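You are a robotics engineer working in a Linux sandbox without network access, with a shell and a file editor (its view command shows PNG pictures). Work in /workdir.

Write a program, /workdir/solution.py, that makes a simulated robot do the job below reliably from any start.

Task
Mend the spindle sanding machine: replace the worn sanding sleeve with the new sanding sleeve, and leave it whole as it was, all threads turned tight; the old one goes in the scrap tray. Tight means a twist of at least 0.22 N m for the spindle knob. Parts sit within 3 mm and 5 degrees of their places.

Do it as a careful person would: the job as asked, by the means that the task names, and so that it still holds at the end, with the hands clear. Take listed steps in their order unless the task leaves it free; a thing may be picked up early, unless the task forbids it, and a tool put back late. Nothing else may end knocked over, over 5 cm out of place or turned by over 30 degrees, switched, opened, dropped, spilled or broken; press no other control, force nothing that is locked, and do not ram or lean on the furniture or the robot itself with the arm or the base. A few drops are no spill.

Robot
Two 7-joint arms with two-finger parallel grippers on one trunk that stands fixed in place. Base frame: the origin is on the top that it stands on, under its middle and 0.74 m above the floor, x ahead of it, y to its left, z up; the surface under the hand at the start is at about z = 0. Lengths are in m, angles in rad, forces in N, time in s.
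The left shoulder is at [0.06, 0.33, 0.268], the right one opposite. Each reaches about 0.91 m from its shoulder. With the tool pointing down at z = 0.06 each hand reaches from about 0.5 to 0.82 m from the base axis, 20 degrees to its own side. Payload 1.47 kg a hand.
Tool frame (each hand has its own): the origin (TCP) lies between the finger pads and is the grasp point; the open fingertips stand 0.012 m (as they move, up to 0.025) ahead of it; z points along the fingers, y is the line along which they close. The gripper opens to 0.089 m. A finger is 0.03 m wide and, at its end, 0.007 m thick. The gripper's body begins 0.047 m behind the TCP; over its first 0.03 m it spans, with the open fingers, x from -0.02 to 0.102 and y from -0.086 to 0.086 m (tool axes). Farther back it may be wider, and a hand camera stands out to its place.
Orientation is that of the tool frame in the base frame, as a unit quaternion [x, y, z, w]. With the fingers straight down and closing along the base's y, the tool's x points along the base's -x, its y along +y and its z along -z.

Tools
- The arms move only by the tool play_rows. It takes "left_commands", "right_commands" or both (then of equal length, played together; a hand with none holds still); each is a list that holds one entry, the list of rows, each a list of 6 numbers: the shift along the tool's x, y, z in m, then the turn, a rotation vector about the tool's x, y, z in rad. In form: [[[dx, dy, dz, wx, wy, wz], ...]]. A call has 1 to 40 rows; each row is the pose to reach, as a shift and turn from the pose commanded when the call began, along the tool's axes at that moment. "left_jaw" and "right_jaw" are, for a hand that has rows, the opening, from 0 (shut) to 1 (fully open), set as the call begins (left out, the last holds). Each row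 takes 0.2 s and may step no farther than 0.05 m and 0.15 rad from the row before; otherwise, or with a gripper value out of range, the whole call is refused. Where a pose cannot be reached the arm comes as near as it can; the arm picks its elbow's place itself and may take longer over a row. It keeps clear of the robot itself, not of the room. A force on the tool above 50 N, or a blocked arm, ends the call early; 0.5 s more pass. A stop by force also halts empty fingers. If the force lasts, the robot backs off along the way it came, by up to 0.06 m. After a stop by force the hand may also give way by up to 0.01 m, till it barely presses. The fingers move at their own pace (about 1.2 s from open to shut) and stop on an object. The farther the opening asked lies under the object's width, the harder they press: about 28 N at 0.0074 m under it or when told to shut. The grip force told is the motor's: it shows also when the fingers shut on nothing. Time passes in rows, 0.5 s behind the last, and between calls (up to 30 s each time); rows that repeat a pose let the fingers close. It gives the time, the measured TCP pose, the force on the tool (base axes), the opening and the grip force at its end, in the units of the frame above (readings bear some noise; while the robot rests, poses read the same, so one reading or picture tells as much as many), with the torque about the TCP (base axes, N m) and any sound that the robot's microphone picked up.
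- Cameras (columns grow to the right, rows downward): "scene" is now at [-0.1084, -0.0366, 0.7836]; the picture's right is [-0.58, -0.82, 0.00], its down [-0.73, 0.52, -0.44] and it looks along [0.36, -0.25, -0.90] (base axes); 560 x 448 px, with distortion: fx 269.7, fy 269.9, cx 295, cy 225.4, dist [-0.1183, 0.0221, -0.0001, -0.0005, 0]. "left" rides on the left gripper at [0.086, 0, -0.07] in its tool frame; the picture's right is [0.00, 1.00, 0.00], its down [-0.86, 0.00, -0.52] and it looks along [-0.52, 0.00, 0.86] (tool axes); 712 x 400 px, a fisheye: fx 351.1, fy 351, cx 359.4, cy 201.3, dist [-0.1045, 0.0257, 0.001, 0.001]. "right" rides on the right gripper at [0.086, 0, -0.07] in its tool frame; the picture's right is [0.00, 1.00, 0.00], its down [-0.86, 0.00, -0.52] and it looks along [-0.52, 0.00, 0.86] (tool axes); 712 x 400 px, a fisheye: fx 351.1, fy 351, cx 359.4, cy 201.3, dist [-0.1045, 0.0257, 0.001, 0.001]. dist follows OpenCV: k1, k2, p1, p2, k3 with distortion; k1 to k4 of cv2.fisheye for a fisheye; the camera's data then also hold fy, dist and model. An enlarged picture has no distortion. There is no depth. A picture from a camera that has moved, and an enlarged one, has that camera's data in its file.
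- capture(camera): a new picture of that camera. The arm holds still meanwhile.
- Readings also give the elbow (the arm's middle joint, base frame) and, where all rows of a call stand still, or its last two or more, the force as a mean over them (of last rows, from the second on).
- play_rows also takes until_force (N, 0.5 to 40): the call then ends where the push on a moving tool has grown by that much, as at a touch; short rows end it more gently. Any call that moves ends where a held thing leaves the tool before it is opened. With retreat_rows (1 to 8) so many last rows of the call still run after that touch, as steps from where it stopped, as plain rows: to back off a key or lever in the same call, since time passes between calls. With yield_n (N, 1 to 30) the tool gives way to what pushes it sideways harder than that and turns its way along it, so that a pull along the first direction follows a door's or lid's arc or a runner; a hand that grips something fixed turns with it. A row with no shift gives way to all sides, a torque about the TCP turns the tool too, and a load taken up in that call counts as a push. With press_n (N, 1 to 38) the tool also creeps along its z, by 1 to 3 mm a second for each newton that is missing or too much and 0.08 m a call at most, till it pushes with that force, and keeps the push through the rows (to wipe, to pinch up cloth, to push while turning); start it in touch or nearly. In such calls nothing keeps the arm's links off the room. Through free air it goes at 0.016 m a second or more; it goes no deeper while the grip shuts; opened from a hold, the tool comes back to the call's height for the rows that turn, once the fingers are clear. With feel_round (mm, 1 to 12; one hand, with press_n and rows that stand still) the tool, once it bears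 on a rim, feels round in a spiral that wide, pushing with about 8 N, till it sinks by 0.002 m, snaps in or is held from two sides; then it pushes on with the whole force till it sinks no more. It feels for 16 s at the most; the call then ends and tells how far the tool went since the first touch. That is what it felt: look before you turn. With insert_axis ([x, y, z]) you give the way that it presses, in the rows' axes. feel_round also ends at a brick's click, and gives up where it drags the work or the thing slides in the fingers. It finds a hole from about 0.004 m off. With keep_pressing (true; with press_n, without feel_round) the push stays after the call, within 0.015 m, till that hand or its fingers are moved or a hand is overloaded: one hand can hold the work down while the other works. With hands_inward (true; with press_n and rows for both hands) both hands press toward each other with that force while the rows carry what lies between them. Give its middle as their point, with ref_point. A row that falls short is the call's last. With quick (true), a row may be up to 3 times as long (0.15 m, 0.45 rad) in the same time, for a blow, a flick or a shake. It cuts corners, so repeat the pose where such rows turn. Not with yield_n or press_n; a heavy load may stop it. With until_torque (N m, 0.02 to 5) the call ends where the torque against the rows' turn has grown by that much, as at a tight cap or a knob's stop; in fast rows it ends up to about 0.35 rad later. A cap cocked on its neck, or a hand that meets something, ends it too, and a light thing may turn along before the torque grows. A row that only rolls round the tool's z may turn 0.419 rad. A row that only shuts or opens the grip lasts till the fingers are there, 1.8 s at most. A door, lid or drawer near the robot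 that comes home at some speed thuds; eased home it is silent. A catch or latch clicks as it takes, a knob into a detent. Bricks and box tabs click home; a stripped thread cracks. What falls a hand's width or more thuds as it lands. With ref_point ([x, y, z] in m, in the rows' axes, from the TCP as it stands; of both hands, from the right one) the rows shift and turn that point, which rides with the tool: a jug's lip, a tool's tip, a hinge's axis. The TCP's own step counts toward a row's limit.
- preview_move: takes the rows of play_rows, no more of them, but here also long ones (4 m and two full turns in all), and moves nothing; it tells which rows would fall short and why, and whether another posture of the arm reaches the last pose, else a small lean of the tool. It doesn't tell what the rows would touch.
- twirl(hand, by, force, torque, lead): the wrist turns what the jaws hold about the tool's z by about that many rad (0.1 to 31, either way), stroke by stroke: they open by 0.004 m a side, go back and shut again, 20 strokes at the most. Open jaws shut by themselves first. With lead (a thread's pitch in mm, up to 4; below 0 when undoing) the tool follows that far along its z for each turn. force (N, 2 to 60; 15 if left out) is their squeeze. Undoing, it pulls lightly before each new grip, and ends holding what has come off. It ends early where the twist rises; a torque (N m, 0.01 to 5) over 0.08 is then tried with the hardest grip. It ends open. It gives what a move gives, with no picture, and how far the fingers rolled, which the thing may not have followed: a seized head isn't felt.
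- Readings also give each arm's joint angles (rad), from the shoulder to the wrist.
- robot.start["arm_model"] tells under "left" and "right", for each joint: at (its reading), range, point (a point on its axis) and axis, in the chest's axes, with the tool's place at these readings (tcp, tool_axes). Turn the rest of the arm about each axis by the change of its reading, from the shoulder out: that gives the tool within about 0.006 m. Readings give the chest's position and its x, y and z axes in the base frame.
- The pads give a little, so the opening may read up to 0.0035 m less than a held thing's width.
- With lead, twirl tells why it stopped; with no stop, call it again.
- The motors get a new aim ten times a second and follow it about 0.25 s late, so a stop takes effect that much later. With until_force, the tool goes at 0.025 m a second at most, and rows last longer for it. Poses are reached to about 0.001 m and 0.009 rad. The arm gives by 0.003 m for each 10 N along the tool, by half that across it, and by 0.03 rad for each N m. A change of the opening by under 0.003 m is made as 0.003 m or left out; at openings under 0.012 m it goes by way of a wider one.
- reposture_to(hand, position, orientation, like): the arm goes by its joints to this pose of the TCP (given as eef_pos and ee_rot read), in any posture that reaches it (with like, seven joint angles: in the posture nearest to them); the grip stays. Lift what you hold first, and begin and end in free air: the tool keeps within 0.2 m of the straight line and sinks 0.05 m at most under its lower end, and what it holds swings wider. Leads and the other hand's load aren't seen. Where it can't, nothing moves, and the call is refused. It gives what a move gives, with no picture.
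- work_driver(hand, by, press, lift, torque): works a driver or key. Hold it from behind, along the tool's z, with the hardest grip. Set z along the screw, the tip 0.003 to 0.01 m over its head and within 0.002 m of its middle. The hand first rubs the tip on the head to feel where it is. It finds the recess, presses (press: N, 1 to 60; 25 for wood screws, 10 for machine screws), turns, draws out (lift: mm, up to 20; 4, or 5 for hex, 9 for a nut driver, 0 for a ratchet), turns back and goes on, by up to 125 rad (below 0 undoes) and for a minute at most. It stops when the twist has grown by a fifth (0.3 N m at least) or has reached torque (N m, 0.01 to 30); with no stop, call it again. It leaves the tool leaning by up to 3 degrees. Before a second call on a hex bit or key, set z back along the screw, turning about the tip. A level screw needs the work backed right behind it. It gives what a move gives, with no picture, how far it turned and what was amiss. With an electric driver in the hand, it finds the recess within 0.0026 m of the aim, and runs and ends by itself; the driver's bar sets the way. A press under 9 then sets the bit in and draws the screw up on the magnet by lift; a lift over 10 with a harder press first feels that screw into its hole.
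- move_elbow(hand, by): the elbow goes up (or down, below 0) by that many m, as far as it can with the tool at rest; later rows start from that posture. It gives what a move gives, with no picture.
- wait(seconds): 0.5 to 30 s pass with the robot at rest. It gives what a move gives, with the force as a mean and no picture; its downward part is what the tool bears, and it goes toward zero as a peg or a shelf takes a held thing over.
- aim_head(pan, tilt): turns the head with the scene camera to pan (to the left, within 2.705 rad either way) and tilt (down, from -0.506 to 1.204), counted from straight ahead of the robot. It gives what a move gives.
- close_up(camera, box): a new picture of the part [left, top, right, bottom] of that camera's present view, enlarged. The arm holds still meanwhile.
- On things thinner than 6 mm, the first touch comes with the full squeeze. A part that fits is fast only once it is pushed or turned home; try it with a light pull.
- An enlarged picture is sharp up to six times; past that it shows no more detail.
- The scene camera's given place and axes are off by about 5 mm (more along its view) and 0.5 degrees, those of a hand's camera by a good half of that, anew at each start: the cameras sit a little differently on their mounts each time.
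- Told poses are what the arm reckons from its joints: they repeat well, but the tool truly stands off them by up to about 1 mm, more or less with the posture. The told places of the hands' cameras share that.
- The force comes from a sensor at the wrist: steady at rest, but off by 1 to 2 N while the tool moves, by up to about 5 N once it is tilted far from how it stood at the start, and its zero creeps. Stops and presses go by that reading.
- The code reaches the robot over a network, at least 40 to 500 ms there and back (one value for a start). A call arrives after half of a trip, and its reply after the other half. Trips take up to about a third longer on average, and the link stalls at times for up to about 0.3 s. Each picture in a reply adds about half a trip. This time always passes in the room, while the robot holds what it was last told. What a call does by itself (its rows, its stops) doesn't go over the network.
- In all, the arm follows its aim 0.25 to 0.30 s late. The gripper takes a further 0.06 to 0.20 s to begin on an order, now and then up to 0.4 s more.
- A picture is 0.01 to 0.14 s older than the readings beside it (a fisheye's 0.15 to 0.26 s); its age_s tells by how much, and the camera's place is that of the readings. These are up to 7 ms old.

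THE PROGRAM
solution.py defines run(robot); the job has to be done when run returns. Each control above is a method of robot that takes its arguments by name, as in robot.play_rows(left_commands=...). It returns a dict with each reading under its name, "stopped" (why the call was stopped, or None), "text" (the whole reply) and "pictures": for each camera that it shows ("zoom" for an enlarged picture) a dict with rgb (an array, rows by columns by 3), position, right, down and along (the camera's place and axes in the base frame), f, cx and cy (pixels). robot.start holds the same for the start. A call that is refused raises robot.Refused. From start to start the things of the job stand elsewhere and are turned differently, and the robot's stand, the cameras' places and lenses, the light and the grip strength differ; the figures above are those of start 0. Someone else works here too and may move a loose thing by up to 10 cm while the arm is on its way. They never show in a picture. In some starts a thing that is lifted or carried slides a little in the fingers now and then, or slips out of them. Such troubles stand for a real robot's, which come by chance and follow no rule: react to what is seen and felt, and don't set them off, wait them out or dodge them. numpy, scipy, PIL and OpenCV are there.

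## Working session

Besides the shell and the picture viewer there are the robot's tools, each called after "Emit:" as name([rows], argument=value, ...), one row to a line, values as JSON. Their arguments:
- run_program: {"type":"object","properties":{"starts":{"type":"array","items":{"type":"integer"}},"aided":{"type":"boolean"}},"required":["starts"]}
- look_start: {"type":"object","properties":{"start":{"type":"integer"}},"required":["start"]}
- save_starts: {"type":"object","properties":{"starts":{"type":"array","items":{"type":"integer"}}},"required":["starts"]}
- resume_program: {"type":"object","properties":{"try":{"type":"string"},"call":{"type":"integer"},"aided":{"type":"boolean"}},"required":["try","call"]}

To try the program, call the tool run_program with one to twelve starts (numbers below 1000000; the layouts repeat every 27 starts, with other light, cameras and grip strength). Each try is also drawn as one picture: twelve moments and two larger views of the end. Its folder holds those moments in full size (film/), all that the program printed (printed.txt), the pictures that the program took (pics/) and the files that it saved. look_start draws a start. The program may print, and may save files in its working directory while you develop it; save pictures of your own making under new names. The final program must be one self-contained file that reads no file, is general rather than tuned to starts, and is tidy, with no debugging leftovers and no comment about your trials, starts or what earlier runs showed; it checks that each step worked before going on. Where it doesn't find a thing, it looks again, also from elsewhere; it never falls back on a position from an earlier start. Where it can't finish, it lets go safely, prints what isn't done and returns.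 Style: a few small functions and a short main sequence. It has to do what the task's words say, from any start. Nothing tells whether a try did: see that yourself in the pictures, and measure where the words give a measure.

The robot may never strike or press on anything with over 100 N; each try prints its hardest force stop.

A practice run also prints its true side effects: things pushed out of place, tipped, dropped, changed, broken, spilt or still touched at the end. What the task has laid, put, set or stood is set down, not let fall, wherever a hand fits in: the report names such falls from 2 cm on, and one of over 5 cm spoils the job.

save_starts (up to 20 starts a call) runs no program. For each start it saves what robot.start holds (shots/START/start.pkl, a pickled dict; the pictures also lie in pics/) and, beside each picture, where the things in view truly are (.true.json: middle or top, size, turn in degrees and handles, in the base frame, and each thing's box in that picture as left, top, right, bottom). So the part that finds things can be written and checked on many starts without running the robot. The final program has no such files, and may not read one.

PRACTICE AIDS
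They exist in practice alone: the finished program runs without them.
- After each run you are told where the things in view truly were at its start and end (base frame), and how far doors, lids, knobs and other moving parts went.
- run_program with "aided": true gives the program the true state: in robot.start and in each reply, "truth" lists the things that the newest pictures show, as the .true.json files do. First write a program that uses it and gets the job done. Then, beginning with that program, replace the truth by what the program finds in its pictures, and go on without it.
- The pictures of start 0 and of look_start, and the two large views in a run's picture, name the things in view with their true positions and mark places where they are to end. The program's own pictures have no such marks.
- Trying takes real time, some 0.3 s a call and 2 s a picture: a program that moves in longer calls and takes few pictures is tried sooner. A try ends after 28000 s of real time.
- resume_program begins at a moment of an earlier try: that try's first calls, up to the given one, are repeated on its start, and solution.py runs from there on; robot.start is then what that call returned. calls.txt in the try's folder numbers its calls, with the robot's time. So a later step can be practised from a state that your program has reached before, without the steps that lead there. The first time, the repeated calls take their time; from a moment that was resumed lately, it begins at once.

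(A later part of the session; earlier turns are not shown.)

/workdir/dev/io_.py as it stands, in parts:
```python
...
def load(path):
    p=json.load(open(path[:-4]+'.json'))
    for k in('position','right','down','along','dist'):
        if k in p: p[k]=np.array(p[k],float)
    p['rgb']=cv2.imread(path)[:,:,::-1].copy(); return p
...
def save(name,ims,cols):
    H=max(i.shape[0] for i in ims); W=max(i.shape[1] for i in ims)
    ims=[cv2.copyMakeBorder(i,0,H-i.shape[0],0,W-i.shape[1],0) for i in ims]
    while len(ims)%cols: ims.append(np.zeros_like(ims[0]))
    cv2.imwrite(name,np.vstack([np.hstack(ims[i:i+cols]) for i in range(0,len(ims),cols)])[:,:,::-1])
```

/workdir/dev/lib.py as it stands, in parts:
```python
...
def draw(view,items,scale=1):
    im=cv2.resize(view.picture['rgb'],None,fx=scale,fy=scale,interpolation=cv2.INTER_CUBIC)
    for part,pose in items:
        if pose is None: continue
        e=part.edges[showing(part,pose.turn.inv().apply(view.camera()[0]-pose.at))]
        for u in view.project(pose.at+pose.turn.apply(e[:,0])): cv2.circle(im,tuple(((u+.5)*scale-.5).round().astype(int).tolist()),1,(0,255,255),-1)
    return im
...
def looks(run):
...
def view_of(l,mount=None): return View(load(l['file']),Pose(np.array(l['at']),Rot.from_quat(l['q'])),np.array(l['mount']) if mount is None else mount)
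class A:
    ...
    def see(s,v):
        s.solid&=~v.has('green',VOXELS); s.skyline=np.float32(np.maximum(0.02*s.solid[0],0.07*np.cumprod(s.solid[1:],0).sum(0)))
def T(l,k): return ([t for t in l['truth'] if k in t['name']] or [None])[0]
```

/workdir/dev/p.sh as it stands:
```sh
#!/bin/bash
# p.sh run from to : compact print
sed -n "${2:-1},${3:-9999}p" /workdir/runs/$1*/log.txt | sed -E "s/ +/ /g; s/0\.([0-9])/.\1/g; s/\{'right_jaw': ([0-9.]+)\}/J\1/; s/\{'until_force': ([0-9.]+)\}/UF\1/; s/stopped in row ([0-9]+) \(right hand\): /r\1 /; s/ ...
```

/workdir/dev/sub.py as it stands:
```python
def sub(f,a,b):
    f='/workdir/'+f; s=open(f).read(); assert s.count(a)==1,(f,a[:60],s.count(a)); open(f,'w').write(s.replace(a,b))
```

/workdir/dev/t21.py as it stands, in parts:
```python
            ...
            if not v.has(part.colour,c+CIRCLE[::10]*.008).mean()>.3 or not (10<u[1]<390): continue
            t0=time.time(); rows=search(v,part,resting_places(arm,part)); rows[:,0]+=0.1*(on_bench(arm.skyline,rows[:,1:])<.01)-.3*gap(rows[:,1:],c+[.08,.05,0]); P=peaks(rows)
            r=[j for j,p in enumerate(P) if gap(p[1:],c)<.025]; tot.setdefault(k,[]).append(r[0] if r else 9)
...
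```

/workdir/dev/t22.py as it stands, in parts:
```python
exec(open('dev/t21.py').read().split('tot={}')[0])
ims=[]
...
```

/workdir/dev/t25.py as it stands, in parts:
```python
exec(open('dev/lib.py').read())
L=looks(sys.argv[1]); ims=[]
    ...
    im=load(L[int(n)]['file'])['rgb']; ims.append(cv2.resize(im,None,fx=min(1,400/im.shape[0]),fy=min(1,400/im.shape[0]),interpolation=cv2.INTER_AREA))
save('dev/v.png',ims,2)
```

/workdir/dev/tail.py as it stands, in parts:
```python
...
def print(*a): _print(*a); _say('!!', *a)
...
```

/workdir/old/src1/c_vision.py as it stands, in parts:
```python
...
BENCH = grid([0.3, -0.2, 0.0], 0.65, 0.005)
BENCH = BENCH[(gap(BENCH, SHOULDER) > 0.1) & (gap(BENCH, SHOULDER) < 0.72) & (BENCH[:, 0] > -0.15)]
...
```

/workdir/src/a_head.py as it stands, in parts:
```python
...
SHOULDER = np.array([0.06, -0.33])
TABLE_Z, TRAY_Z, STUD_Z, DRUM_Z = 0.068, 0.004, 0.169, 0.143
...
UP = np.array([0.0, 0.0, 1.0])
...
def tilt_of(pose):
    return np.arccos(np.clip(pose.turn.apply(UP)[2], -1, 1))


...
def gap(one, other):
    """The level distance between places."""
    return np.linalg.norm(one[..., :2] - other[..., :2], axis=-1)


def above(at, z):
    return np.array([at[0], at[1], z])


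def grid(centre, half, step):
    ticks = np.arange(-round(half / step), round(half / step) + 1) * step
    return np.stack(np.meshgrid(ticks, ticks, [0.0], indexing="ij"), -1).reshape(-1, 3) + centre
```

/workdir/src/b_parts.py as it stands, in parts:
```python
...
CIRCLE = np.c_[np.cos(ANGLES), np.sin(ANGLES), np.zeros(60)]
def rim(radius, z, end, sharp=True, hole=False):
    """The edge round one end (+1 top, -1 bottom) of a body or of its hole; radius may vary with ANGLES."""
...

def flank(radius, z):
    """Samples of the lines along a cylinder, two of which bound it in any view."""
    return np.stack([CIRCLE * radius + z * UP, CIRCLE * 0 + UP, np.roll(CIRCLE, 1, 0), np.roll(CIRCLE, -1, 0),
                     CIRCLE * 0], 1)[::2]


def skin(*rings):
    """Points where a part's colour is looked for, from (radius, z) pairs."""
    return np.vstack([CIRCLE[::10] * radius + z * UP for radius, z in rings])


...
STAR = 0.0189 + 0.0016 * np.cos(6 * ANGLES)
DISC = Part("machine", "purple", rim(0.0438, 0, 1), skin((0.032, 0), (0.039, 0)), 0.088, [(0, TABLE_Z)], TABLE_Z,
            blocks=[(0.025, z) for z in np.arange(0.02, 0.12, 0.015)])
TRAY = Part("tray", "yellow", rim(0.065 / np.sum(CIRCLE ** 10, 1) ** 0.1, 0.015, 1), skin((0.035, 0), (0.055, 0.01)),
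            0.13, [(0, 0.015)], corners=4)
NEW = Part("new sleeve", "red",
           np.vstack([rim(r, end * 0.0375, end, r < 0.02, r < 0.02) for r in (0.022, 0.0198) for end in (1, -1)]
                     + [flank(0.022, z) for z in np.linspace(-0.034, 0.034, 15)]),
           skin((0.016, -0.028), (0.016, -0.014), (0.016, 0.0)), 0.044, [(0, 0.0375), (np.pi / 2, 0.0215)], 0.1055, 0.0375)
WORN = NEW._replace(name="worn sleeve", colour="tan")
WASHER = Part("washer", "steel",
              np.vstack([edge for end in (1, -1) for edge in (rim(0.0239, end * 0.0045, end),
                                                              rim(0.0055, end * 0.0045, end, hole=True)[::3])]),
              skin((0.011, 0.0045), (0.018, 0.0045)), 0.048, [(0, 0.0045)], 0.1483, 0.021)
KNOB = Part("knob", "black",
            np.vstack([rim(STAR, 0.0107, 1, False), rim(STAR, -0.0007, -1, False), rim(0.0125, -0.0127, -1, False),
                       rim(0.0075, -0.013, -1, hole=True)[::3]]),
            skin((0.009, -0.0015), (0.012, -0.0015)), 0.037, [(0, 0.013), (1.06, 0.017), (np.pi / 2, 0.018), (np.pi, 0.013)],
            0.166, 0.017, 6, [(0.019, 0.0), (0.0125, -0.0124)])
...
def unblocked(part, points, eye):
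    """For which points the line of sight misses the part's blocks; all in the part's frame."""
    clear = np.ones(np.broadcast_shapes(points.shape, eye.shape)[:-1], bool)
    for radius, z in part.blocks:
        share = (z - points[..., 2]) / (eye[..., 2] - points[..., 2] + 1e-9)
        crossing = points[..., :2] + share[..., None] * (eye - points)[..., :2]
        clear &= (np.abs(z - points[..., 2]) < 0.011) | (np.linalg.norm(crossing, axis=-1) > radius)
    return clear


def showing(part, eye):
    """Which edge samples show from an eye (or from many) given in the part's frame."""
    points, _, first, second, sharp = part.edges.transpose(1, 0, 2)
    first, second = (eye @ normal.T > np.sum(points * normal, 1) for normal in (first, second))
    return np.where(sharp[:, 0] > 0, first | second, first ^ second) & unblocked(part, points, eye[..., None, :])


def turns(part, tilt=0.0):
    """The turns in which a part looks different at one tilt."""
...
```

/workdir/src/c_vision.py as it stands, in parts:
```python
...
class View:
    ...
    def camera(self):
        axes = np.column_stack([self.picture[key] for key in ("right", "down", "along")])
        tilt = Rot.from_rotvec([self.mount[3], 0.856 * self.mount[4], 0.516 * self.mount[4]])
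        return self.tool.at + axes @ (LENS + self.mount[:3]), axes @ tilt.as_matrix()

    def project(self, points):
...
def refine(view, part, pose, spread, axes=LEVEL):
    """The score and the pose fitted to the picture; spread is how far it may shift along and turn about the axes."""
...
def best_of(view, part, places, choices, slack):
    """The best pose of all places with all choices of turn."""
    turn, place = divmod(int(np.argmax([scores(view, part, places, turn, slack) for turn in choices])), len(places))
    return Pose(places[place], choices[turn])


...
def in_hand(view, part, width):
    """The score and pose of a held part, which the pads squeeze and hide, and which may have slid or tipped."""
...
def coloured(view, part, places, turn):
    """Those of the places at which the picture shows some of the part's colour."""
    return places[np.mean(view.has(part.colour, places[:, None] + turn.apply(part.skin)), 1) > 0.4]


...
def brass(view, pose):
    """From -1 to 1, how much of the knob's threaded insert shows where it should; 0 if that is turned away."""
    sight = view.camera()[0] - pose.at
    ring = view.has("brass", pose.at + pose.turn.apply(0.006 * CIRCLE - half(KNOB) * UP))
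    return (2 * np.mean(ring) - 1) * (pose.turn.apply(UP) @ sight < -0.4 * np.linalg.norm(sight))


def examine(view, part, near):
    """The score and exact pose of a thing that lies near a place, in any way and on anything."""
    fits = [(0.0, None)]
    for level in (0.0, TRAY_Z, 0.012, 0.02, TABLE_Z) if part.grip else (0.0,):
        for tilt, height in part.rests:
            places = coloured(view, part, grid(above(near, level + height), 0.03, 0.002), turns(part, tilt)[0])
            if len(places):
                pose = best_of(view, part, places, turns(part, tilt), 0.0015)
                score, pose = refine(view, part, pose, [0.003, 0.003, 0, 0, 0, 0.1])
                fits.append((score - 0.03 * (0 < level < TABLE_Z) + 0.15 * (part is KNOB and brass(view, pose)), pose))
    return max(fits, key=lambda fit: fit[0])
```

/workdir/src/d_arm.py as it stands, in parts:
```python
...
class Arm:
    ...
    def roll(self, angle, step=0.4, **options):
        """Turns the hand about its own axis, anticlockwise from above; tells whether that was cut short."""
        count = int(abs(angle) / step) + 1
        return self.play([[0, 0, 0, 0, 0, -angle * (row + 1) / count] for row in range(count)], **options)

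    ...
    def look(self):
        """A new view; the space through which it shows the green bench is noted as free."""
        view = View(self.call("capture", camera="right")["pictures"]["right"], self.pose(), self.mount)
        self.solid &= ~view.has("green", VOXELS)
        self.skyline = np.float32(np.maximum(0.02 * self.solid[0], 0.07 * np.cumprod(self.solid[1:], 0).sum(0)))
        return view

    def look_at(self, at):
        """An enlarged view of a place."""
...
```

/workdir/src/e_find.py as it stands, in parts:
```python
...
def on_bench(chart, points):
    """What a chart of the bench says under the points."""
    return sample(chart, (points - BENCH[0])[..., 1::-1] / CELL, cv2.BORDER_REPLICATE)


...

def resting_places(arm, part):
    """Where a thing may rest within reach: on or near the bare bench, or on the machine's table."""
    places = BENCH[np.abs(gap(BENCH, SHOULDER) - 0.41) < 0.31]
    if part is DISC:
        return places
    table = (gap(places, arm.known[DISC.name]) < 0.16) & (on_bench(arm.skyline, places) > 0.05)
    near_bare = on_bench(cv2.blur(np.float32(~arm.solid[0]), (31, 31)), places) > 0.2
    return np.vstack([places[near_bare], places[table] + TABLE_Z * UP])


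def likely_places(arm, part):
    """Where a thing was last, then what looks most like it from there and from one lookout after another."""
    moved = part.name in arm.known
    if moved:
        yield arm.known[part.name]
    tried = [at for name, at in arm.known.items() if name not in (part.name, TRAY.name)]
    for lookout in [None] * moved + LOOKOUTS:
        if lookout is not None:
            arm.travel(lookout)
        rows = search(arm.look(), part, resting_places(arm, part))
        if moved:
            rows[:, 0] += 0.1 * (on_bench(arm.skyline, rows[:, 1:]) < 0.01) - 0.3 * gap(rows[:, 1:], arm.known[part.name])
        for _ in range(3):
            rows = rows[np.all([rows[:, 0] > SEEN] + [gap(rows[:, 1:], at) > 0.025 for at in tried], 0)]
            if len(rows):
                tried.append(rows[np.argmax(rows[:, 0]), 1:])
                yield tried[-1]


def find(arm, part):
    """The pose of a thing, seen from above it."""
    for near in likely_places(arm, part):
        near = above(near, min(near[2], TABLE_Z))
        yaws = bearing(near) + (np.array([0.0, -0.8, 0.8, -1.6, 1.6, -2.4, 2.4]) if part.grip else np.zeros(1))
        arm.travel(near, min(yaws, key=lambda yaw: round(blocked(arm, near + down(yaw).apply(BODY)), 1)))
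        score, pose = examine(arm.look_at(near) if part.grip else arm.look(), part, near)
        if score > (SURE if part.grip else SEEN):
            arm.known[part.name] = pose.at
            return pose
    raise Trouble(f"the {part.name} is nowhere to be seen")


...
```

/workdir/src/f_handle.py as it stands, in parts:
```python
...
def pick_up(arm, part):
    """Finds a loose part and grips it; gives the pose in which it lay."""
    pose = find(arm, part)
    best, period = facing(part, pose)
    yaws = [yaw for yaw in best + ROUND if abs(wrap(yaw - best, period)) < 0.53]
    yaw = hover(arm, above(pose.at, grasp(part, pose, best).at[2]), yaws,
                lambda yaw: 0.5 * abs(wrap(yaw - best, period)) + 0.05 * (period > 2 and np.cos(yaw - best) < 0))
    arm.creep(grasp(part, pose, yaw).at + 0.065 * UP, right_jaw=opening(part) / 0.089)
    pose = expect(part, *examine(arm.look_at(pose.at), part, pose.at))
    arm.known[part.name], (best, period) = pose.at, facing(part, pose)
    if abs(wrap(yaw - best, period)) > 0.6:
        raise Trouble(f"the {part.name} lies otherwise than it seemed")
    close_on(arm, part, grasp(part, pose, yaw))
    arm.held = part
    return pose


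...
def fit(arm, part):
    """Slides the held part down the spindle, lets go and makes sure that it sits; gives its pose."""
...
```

```bash
cd /workdir; cat > dev/t26.py <<'EOF'
exec(open('dev/lib.py').read())
ims=[]
for run,ns in (('042',(15,110,241,339)),('041',(50,))):
  L=looks(run)
  for n in ns:
    l=L[n]; v=view_of(l); c=np.array(T(l,'knob')['centre']); s,p=examine(v,KNOB,c); print(n,round(s,2),p.at-c,tilt_of(p))
    u=v.project(c); r=int(.035*v.picture['f']/np.linalg.norm(c-v.camera()[0])); cut=lambda im: cv2.resize(cv2.getRectSubPix(im,(2*r,2*r),tuple(u.tolist())),(280,280))
    ims.append(np.vstack([cut(draw(v,[(KNOB,p)])),cut(np.dstack([v.colours['black'],v.colours['green'],v.colours['brass']]).astype(np.uint8)*200)]))
save('dev/v.png',ims,5)
EOF
python3 dev/t26.py; W=200 dev/p.sh 042 | grep -E '#9[5-8] '
```

```text
15 0.38 [-0.0017 -0.0006  0.    ] 1.5707963267948966
110 0.41 [-0.0003  0.0009  0.004 ] 1.5707963267948966
241 0.41 [-0.002  -0.0009  0.    ] 1.5707963267948966
339 0.41 [-0.0018 -0.0008  0.    ] 1.5707963267948968
50 0.53 [0.0043 0.0023 0.02  ] 1.5707963267948963
 #95 capture new [.198, .099, .038]/0 drum[.24, -.195, .149]/0 spin[.224, .203, .018]/90 worn[.24, -.195, .106]/0
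 #96 close_up 
 #97 play1 J.84 t=455.2 p=[ .6272 -.2107 .299 ] yaw=.160 z=[.021 .042] F=[-9.8, -19.8, -2.1] T=-1.75 w=.0748 
 #98 play12 t=456.7 p=[ .6136 -.2054 .303 ] yaw=.097 z=[-.029 .057] F=[.4, -.6, .2] T=.02 w=.0748 STOP r3 the force on the tool passed its limit at 52 N (the readings are from after the stop); the com
```

View /workdir/dev/v.png

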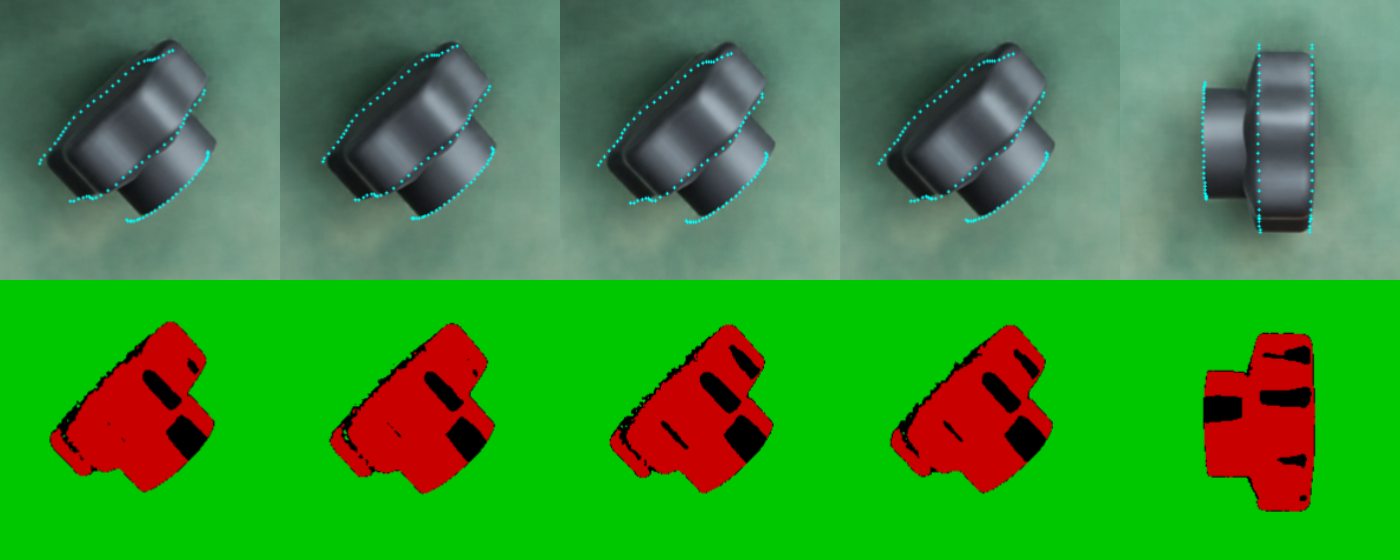

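```bash
cd /workdir; python3 - <<'EOF'
import sys; sys.path.insert(0,'/workdir/dev')
from sub import sub
sub('src/b_parts.py','''def flank(radius, z):
    """Samples of the lines along a cylinder, two of which bound it in any view."""
    return np.stack([CIRCLE * radius + z * UP, CIRCLE * 0 + UP, np.roll(CIRCLE, 1, 0), np.roll(CIRCLE, -1, 0),
                     CIRCLE * 0], 1)[::2]
''','''def flanks(radius, low, high, count):
    """Samples of the lines along a body, two of which bound it in any view."""
    ring = (CIRCLE * np.reshape(radius, (-1, 1)))[::2]
    sides = np.cross(np.roll(ring, -1, 0) - ring, UP)
    return np.vstack([np.stack([ring + z * UP, ring * 0 + UP, np.roll(sides, 1, 0), sides, ring * 0], 1)
                      for z in np.linspace(low, high, count)])
''')
sub('src/b_parts.py','''[flank(0.022, z) for z in np.linspace(-0.034, 0.034, 15)]''','[flanks(0.022, -0.034, 0.034, 15)]')
sub('src/b_parts.py','''                       rim(0.0075, -0.013, -1, hole=True)[::3]]),
            skin((0.009, -0.0015), (0.012, -0.0015)),''','''                       rim(0.0075, -0.013, -1, hole=True)[::3], flanks(STAR, 0.001, 0.009, 7), flanks(0.0125, -0.012, -0.004, 7)]),
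            skin((0.009, 0.0015), (0.014, 0.0015)),''')
sub('src/b_parts.py','''        clear &= (np.abs(z - points[..., 2]) < 0.011) | (np.linalg.norm(crossing, axis=-1) > radius)''','''        clear &= (share < 0) | (np.abs(z - points[..., 2]) < 0.002) | (np.linalg.norm(crossing, axis=-1) > radius)''')
s=open('src/c_vision.py').read(); a=s.index('def examine(')
open('src/c_vision.py','w').write(s[:a]+'''def examine(view, part, places):
    """The score and exact pose of a thing that lies in any way on one of the given places."""
    fits = [(0.0, None)]
    for level in np.unique(places[:, 2]):
        for tilt, height in part.rests:
            middles = coloured(view, part, places[places[:, 2] == level] + height * UP, turns(part, tilt)[0])
            if len(middles):
                pose = best_of(view, part, middles, turns(part, tilt), 0.0015)
                score, pose = refine(view, part, pose, [0.003, 0.003, 0, 0, 0, 0.1])
                fits.append((score + 0.15 * (part is KNOB and brass(view, pose)), pose))
    return max(fits, key=lambda fit: fit[0])


''')
s=open('src/e_find.py').read(); a=s.index('def resting_places('); b=s.index('def likely_places(')
open('src/e_find.py','w').write(s[:a]+'''def resting_places(arm, part, spots, raised=()):
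    """Where over the spots a thing may rest: on the bench, on the machine's table, or raised on something flat."""
    spots = spots[np.abs(gap(spots, SHOULDER) - 0.41) < 0.31]
    if part is DISC:
        return spots
    if part is NEW or part is TRAY:
        room = on_bench(cv2.blur(np.float32(~arm.solid[0]), (31, 31)), spots) > 0.2
    else:
        room = on_bench(cv2.dilate(arm.skyline, np.ones((5, 5))), spots) < 0.15
    taken = on_bench(arm.skyline, spots)
    table = (gap(spots, arm.known[DISC.name]) < 0.16) & (taken > 0.05) & bool(part.grip)
    return np.vstack([spots[room], spots[table] + TABLE_Z * UP] + [spots[room & (taken > 0)] + z * UP for z in raised])


def recognise(arm, part, near):
    """The score and pose of a thing near a place in view."""
    view, raised = (arm.look_at(near), (TRAY_Z, 0.012, 0.02)) if part.grip else (arm.look(), ())
    return examine(view, part, resting_places(arm, part, grid(above(near, 0.0), 0.03, 0.002), raised))


'''+s[b:])
sub('src/e_find.py','resting_places(arm, part))','resting_places(arm, part, BENCH))')
sub('src/e_find.py','examine(arm.look_at(near) if part.grip else arm.look(), part, near)','recognise(arm, part, near)')
sub('src/f_handle.py','examine(arm.look_at(pose.at), part, pose.at)','recognise(arm, part, pose.at)')
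sub('dev/t21.py','resting_places(arm,part))','resting_places(arm,part,BENCH))')
EOF
cat > dev/t24.py <<'EOF'
exec(open('dev/lib.py').read())
# examine on all zoom looks: true part vs others
KEY={'knob':KNOB,'washer':WASHER,'new':NEW,'worn':WORN}
for run in sys.argv[2:]:
    arm=A(); L=looks(run); arm.known={'machine':np.array([t for l in L.values() for t in [T(l,'machine')] if t][0]['centre'])}; good={}; bad=[]
    if run in ('041','042'): arm.solid[:]=np.load('runs/037_start1/bare21.npy')
    for l in L.values():
        v=view_of(l)
        if not l.get('zoom'): arm.see(v); continue
        near=np.array(l['zoom'])
        for k in sys.argv[1].split(','):
            t=T(l,k); s,p=examine(v,KEY[k],resting_places(arm,KEY[k],grid(above(near,0),.03,.002),(TRAY_Z,.012,.02)))
            if t and gap(np.array(t['centre']),near)<.03:
                e=np.abs(p.at-t['centre']).max()*1e3 if p else 99; wrong=p and abs(np.degrees(tilt_of(p))-t['tilt'])>8
                good.setdefault((k,t['tilt']),[]).append(f"{s:.2f}"+(f"(#{l['n']} e{e:.0f}{' WRONG' if wrong else ''})" if e>2.5 or wrong else ''))
            elif s>.3: bad.append(f"#{l['n']} {k} {s:.2f} {p.at.round(2)}")
    for k,g in good.items(): print(run,k,' '.join(g))
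    print(run,'FALSE','; '.join(bad))
EOF
(python3 dev/t15.py > /tmp/a.txt &) ; timeout 560 python3 dev/t24.py knob 037 041 042; grep -E "free|knob" /tmp/a.txt
```

```text
037 ('knob', 0) 0.73 0.77 0.76
037 FALSE #21 knob 0.37 [0.2  0.09 0.03]; #155 knob 0.43 [ 0.22 -0.51  0.01]; #161 knob 0.40 [0.2  0.09 0.02]; #341 knob 0.39 [ 0.21 -0.5   0.03]
041 ('knob', 90) 0.50 0.78
041 ('knob', 0) 0.69 0.66
041 ('knob', 180) 0.83 0.93 0.91 0.92 0.90 0.91 0.90 0.91 0.87 0.86 0.86 0.92
041 FALSE #14 knob 0.36 [ 0.31 -0.29  0.02]
042 ('knob', 90) 0.33 0.54 0.50 0.55
042 FALSE #32 knob 0.38 [ 0.41 -0.36  0.02]; #51 knob 0.31 [ 0.32 -0.28  0.04]; #54 knob 0.36 [ 0.42 -0.28  0.02]; #80 knob 0.31 [ 0.43 -0.2   0.04]; #134 knob 0.34 [ 0.43 -0.21  0.02]; #149 knob 0.32 [ 0.33 -0.2   0.04]; #154 knob 0.33 [ 0.42 -0.28  0.03]; #175 knob 0.41 [ 0.43 -0.28  0.03]; #181 knob 0.35 [ 0.41 -0.28  0.03]; #189 knob 0.36 [ 0.41 -0.32  0.04]; #197 knob 0.31 [ 0.33 -0.2   0.02]; #201 knob 0.36 [ 0.43 -0.28  0.02]; #213 knob 0.37 [ 0.42 -0.36  0.02]; #236 knob 0.38 [ 0.43 -0.28  0.03]; #247 knob 0.36 [ 0.33 -0.2   0.04]; #256 knob 0.32 [ 0.43 -0.36  0.03]; #261 knob 0.40 [ 0.42 -0.36  0.02]; #268 knob 0.35 [ 0.42 -0.36  0.03]; #272 knob 0.33 [ 0.31 -0.29  0.02]; #275 knob 0.35 [ 0.43 -0.28  0.03]; #280 knob 0.39 [ 0.46 -0.34  0.04]; #287 knob 0.37 [ 0.47 -0.38  0.02]; #298 knob 0.34 [ 0.45 -0.34  0.04]; #307 knob 0.34 [ 0.48 -0.37  0.02]; #328 knob 0.31 [ 0.51 -0.4   0.02]; #334 knob 0.31 [ 0.52 -0.39  0.02]; #342 knob 0.36 [ 0.63 -0.33  0.02]; #345 knob 0.35 [ 0.33 -0.2   0.04]; #354 knob 0.34 [ 0.45 -0.33  0.04]; #357 knob 0.35 [ 0.45 -0.3   0.04]
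1 free 0.8:0.3,-0.0 0.7:0.2,-0.0 0.7:-0.1,0.2 0.7:0.1,0.2 0.8:0.8,0.3 0.7:1.0,0.6
1 knob 0.6:1.2,-0.1,4 0.7:0.8,-0.7,5 0.7:-0.4,0.8,4 0.7:0.1,0.0,4
2 free 0.8:-0.4,0.2 0.7:0.0,-0.5 0.6:-1.0,-1.4 0.7:-0.0,-0.4 0.8:-0.6,-0.3 0.8:-0.2,0.2
2 knob 0.6:0.1,-0.6,3 0.7:0.1,0.2,4 0.7:-0.0,-1.1,3 0.7:0.8,-0.6,4
4 free 0.8:0.1,0.0 0.7:-0.2,-0.5 0.6:-0.8,-0.7 0.7:-0.3,-0.4 0.8:-0.4,0.5 0.7:0.1,0.5
4 knob 0.6:1.1,-0.5,4 0.7:1.0,-0.6,4 0.7:-0.0,-0.1,3 0.7:-0.2,0.0,3
5 free 0.7:0.6,1.1 0.7:0.2,1.4
5 knob 0.6:2.0,-0.3,5 0.7:2.6,-0.1,4
```

```bash
cd /workdir; cat > dev/t26.py <<'EOF'
exec(open('dev/lib.py').read())
ims=[]
for run,n in (('042',15),('042',110),('041',50),('041',55),('041',78),('041',101),('037',108),('037',221)):
    L=looks(run); l=L[n if n in L else min(L,key=lambda k:abs(k-n) if L[k]['held'] else 999)]; v=view_of(l); c=np.array(T(l,'knob')['centre'])
    s,p=in_hand(v,KNOB,l['width']) if l['held'] else examine(v,KNOB,grid(above(c,0),.01,.002)); print(n,round(s,2),p.at-c,round(tilt_of(p),2))
    u=v.project(c); r=int(.028*v.picture['f']/np.linalg.norm(c-v.camera()[0])); k=175/r
    im=cv2.resize(cv2.getRectSubPix(v.picture['rgb'],(2*r,2*r),tuple(u.tolist())),(350,350),interpolation=cv2.INTER_CUBIC); im=(255*(im/255)**.6).astype(np.uint8)
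    e=KNOB.edges[showing(KNOB,p.turn.inv().apply(v.camera()[0]-p.at))]
    for q in v.project(p.at+p.turn.apply(e[:,0])): cv2.circle(im,tuple(((q-u)*k+174.5).round().astype(int).tolist()),1,(255,255,0),-1)
    ims.append(im)
save('dev/v.png',ims,4)
EOF
python3 dev/t26.py
```

```text
15 0.33 [-0.0016 -0.0005  0.    ] 1.57
110 0.38 [-0.0017 -0.0009  0.    ] 1.57
50 0.5 [-0.0009 -0.0007  0.    ] 1.57
55 0.78 [-0.0008  0.0002  0.    ] 1.57
78 0.66 [0.0001 0.0003 0.    ] 0.0
101 0.83 [-0.0009  0.0004  0.    ] 3.14
108 0.73 [-0.0004  0.0004  0.    ] 0.0
221 0.67 [ 0.0003  0.0003 -0.0006] 0.09
```

View /workdir/dev/v.png

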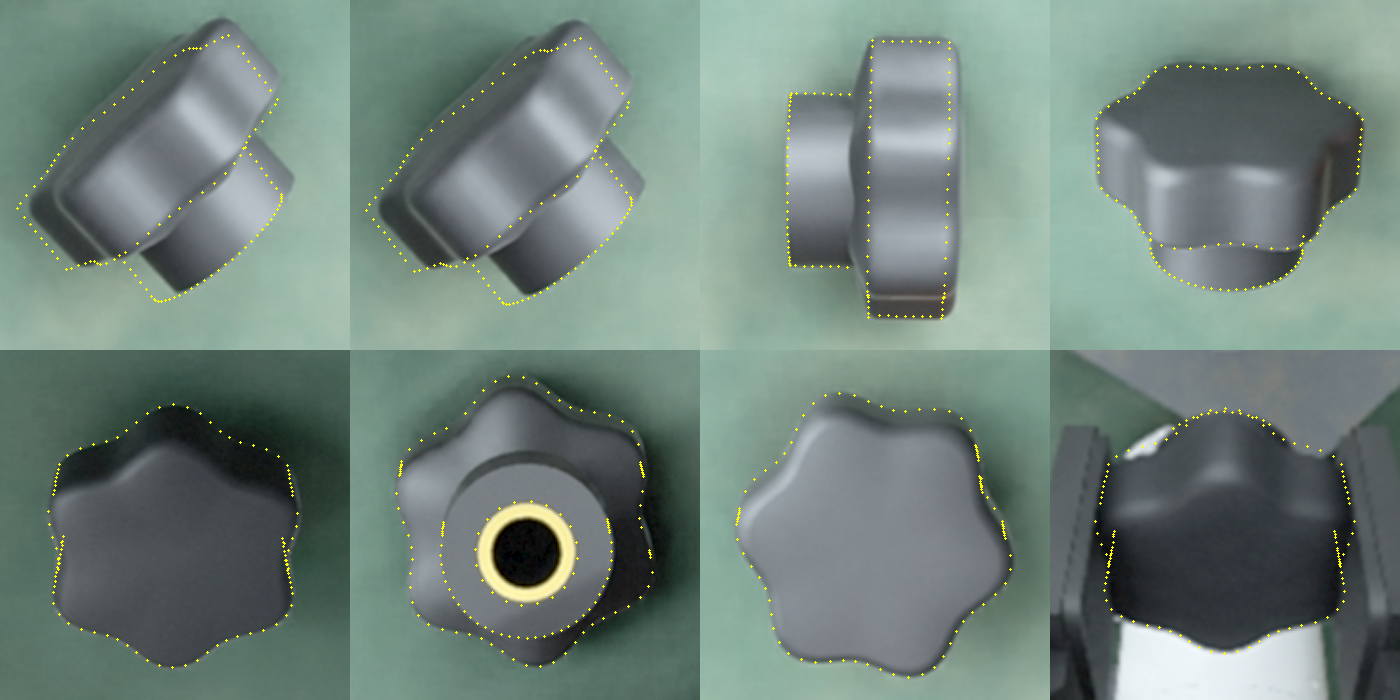

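```bash
cd /workdir; ls; ls src dev; wc -l src/*.py; cat dev/build.sh
```

```text
dev
old
pics
runs
shots
solution.py
src
start0
dev:
_state.py
base.py
build.sh
col.py
e1.py
e2.py
e3.py
e4.py
e5.py
e6.py
e7.py
e8.py
e9.py
fit0.py
io_.py
lib.py
m.py
p.sh
rb.py
resume.py
s0.png
s1.png
s2.png
sheet.py
sub.py
summ.py
t1.py
t10.py
t11.py
t12.py
t13.py
t14.py
t15.py
t16.py
t17.py
t18.py
t19.py
t2.py
t20.py
t21.py
t22.py
t23.py
t24.py
t25.py
t26.py
t3.py
t4.py
t5.py
t6.py
t6b.py
t7.py
t8.py
t9.py
tail.py
v.png
x1.py
x2.py
x3.py
x4.py
x4.sh
x4b.py
x5.py
x6.py

src:
a_head.py
b_parts.py
c_vision.py
d_arm.py
e_find.py
f_handle.py
g_knob.py
h_main.py
   65 src/a_head.py
   84 src/b_parts.py
  186 src/c_vision.py
  141 src/d_arm.py
  147 src/e_find.py
  139 src/f_handle.py
   86 src/g_knob.py
   62 src/h_main.py
  910 total
#!/bin/bash
cd /workdir
if [ "$1" = final ]; then cat src/*.py > solution.py; else cat src/*.py dev/tail.py $@ > solution.py; fi
python3 -c "import ast;ast.parse(open('solution.py').read())" && wc -l solution.py
```

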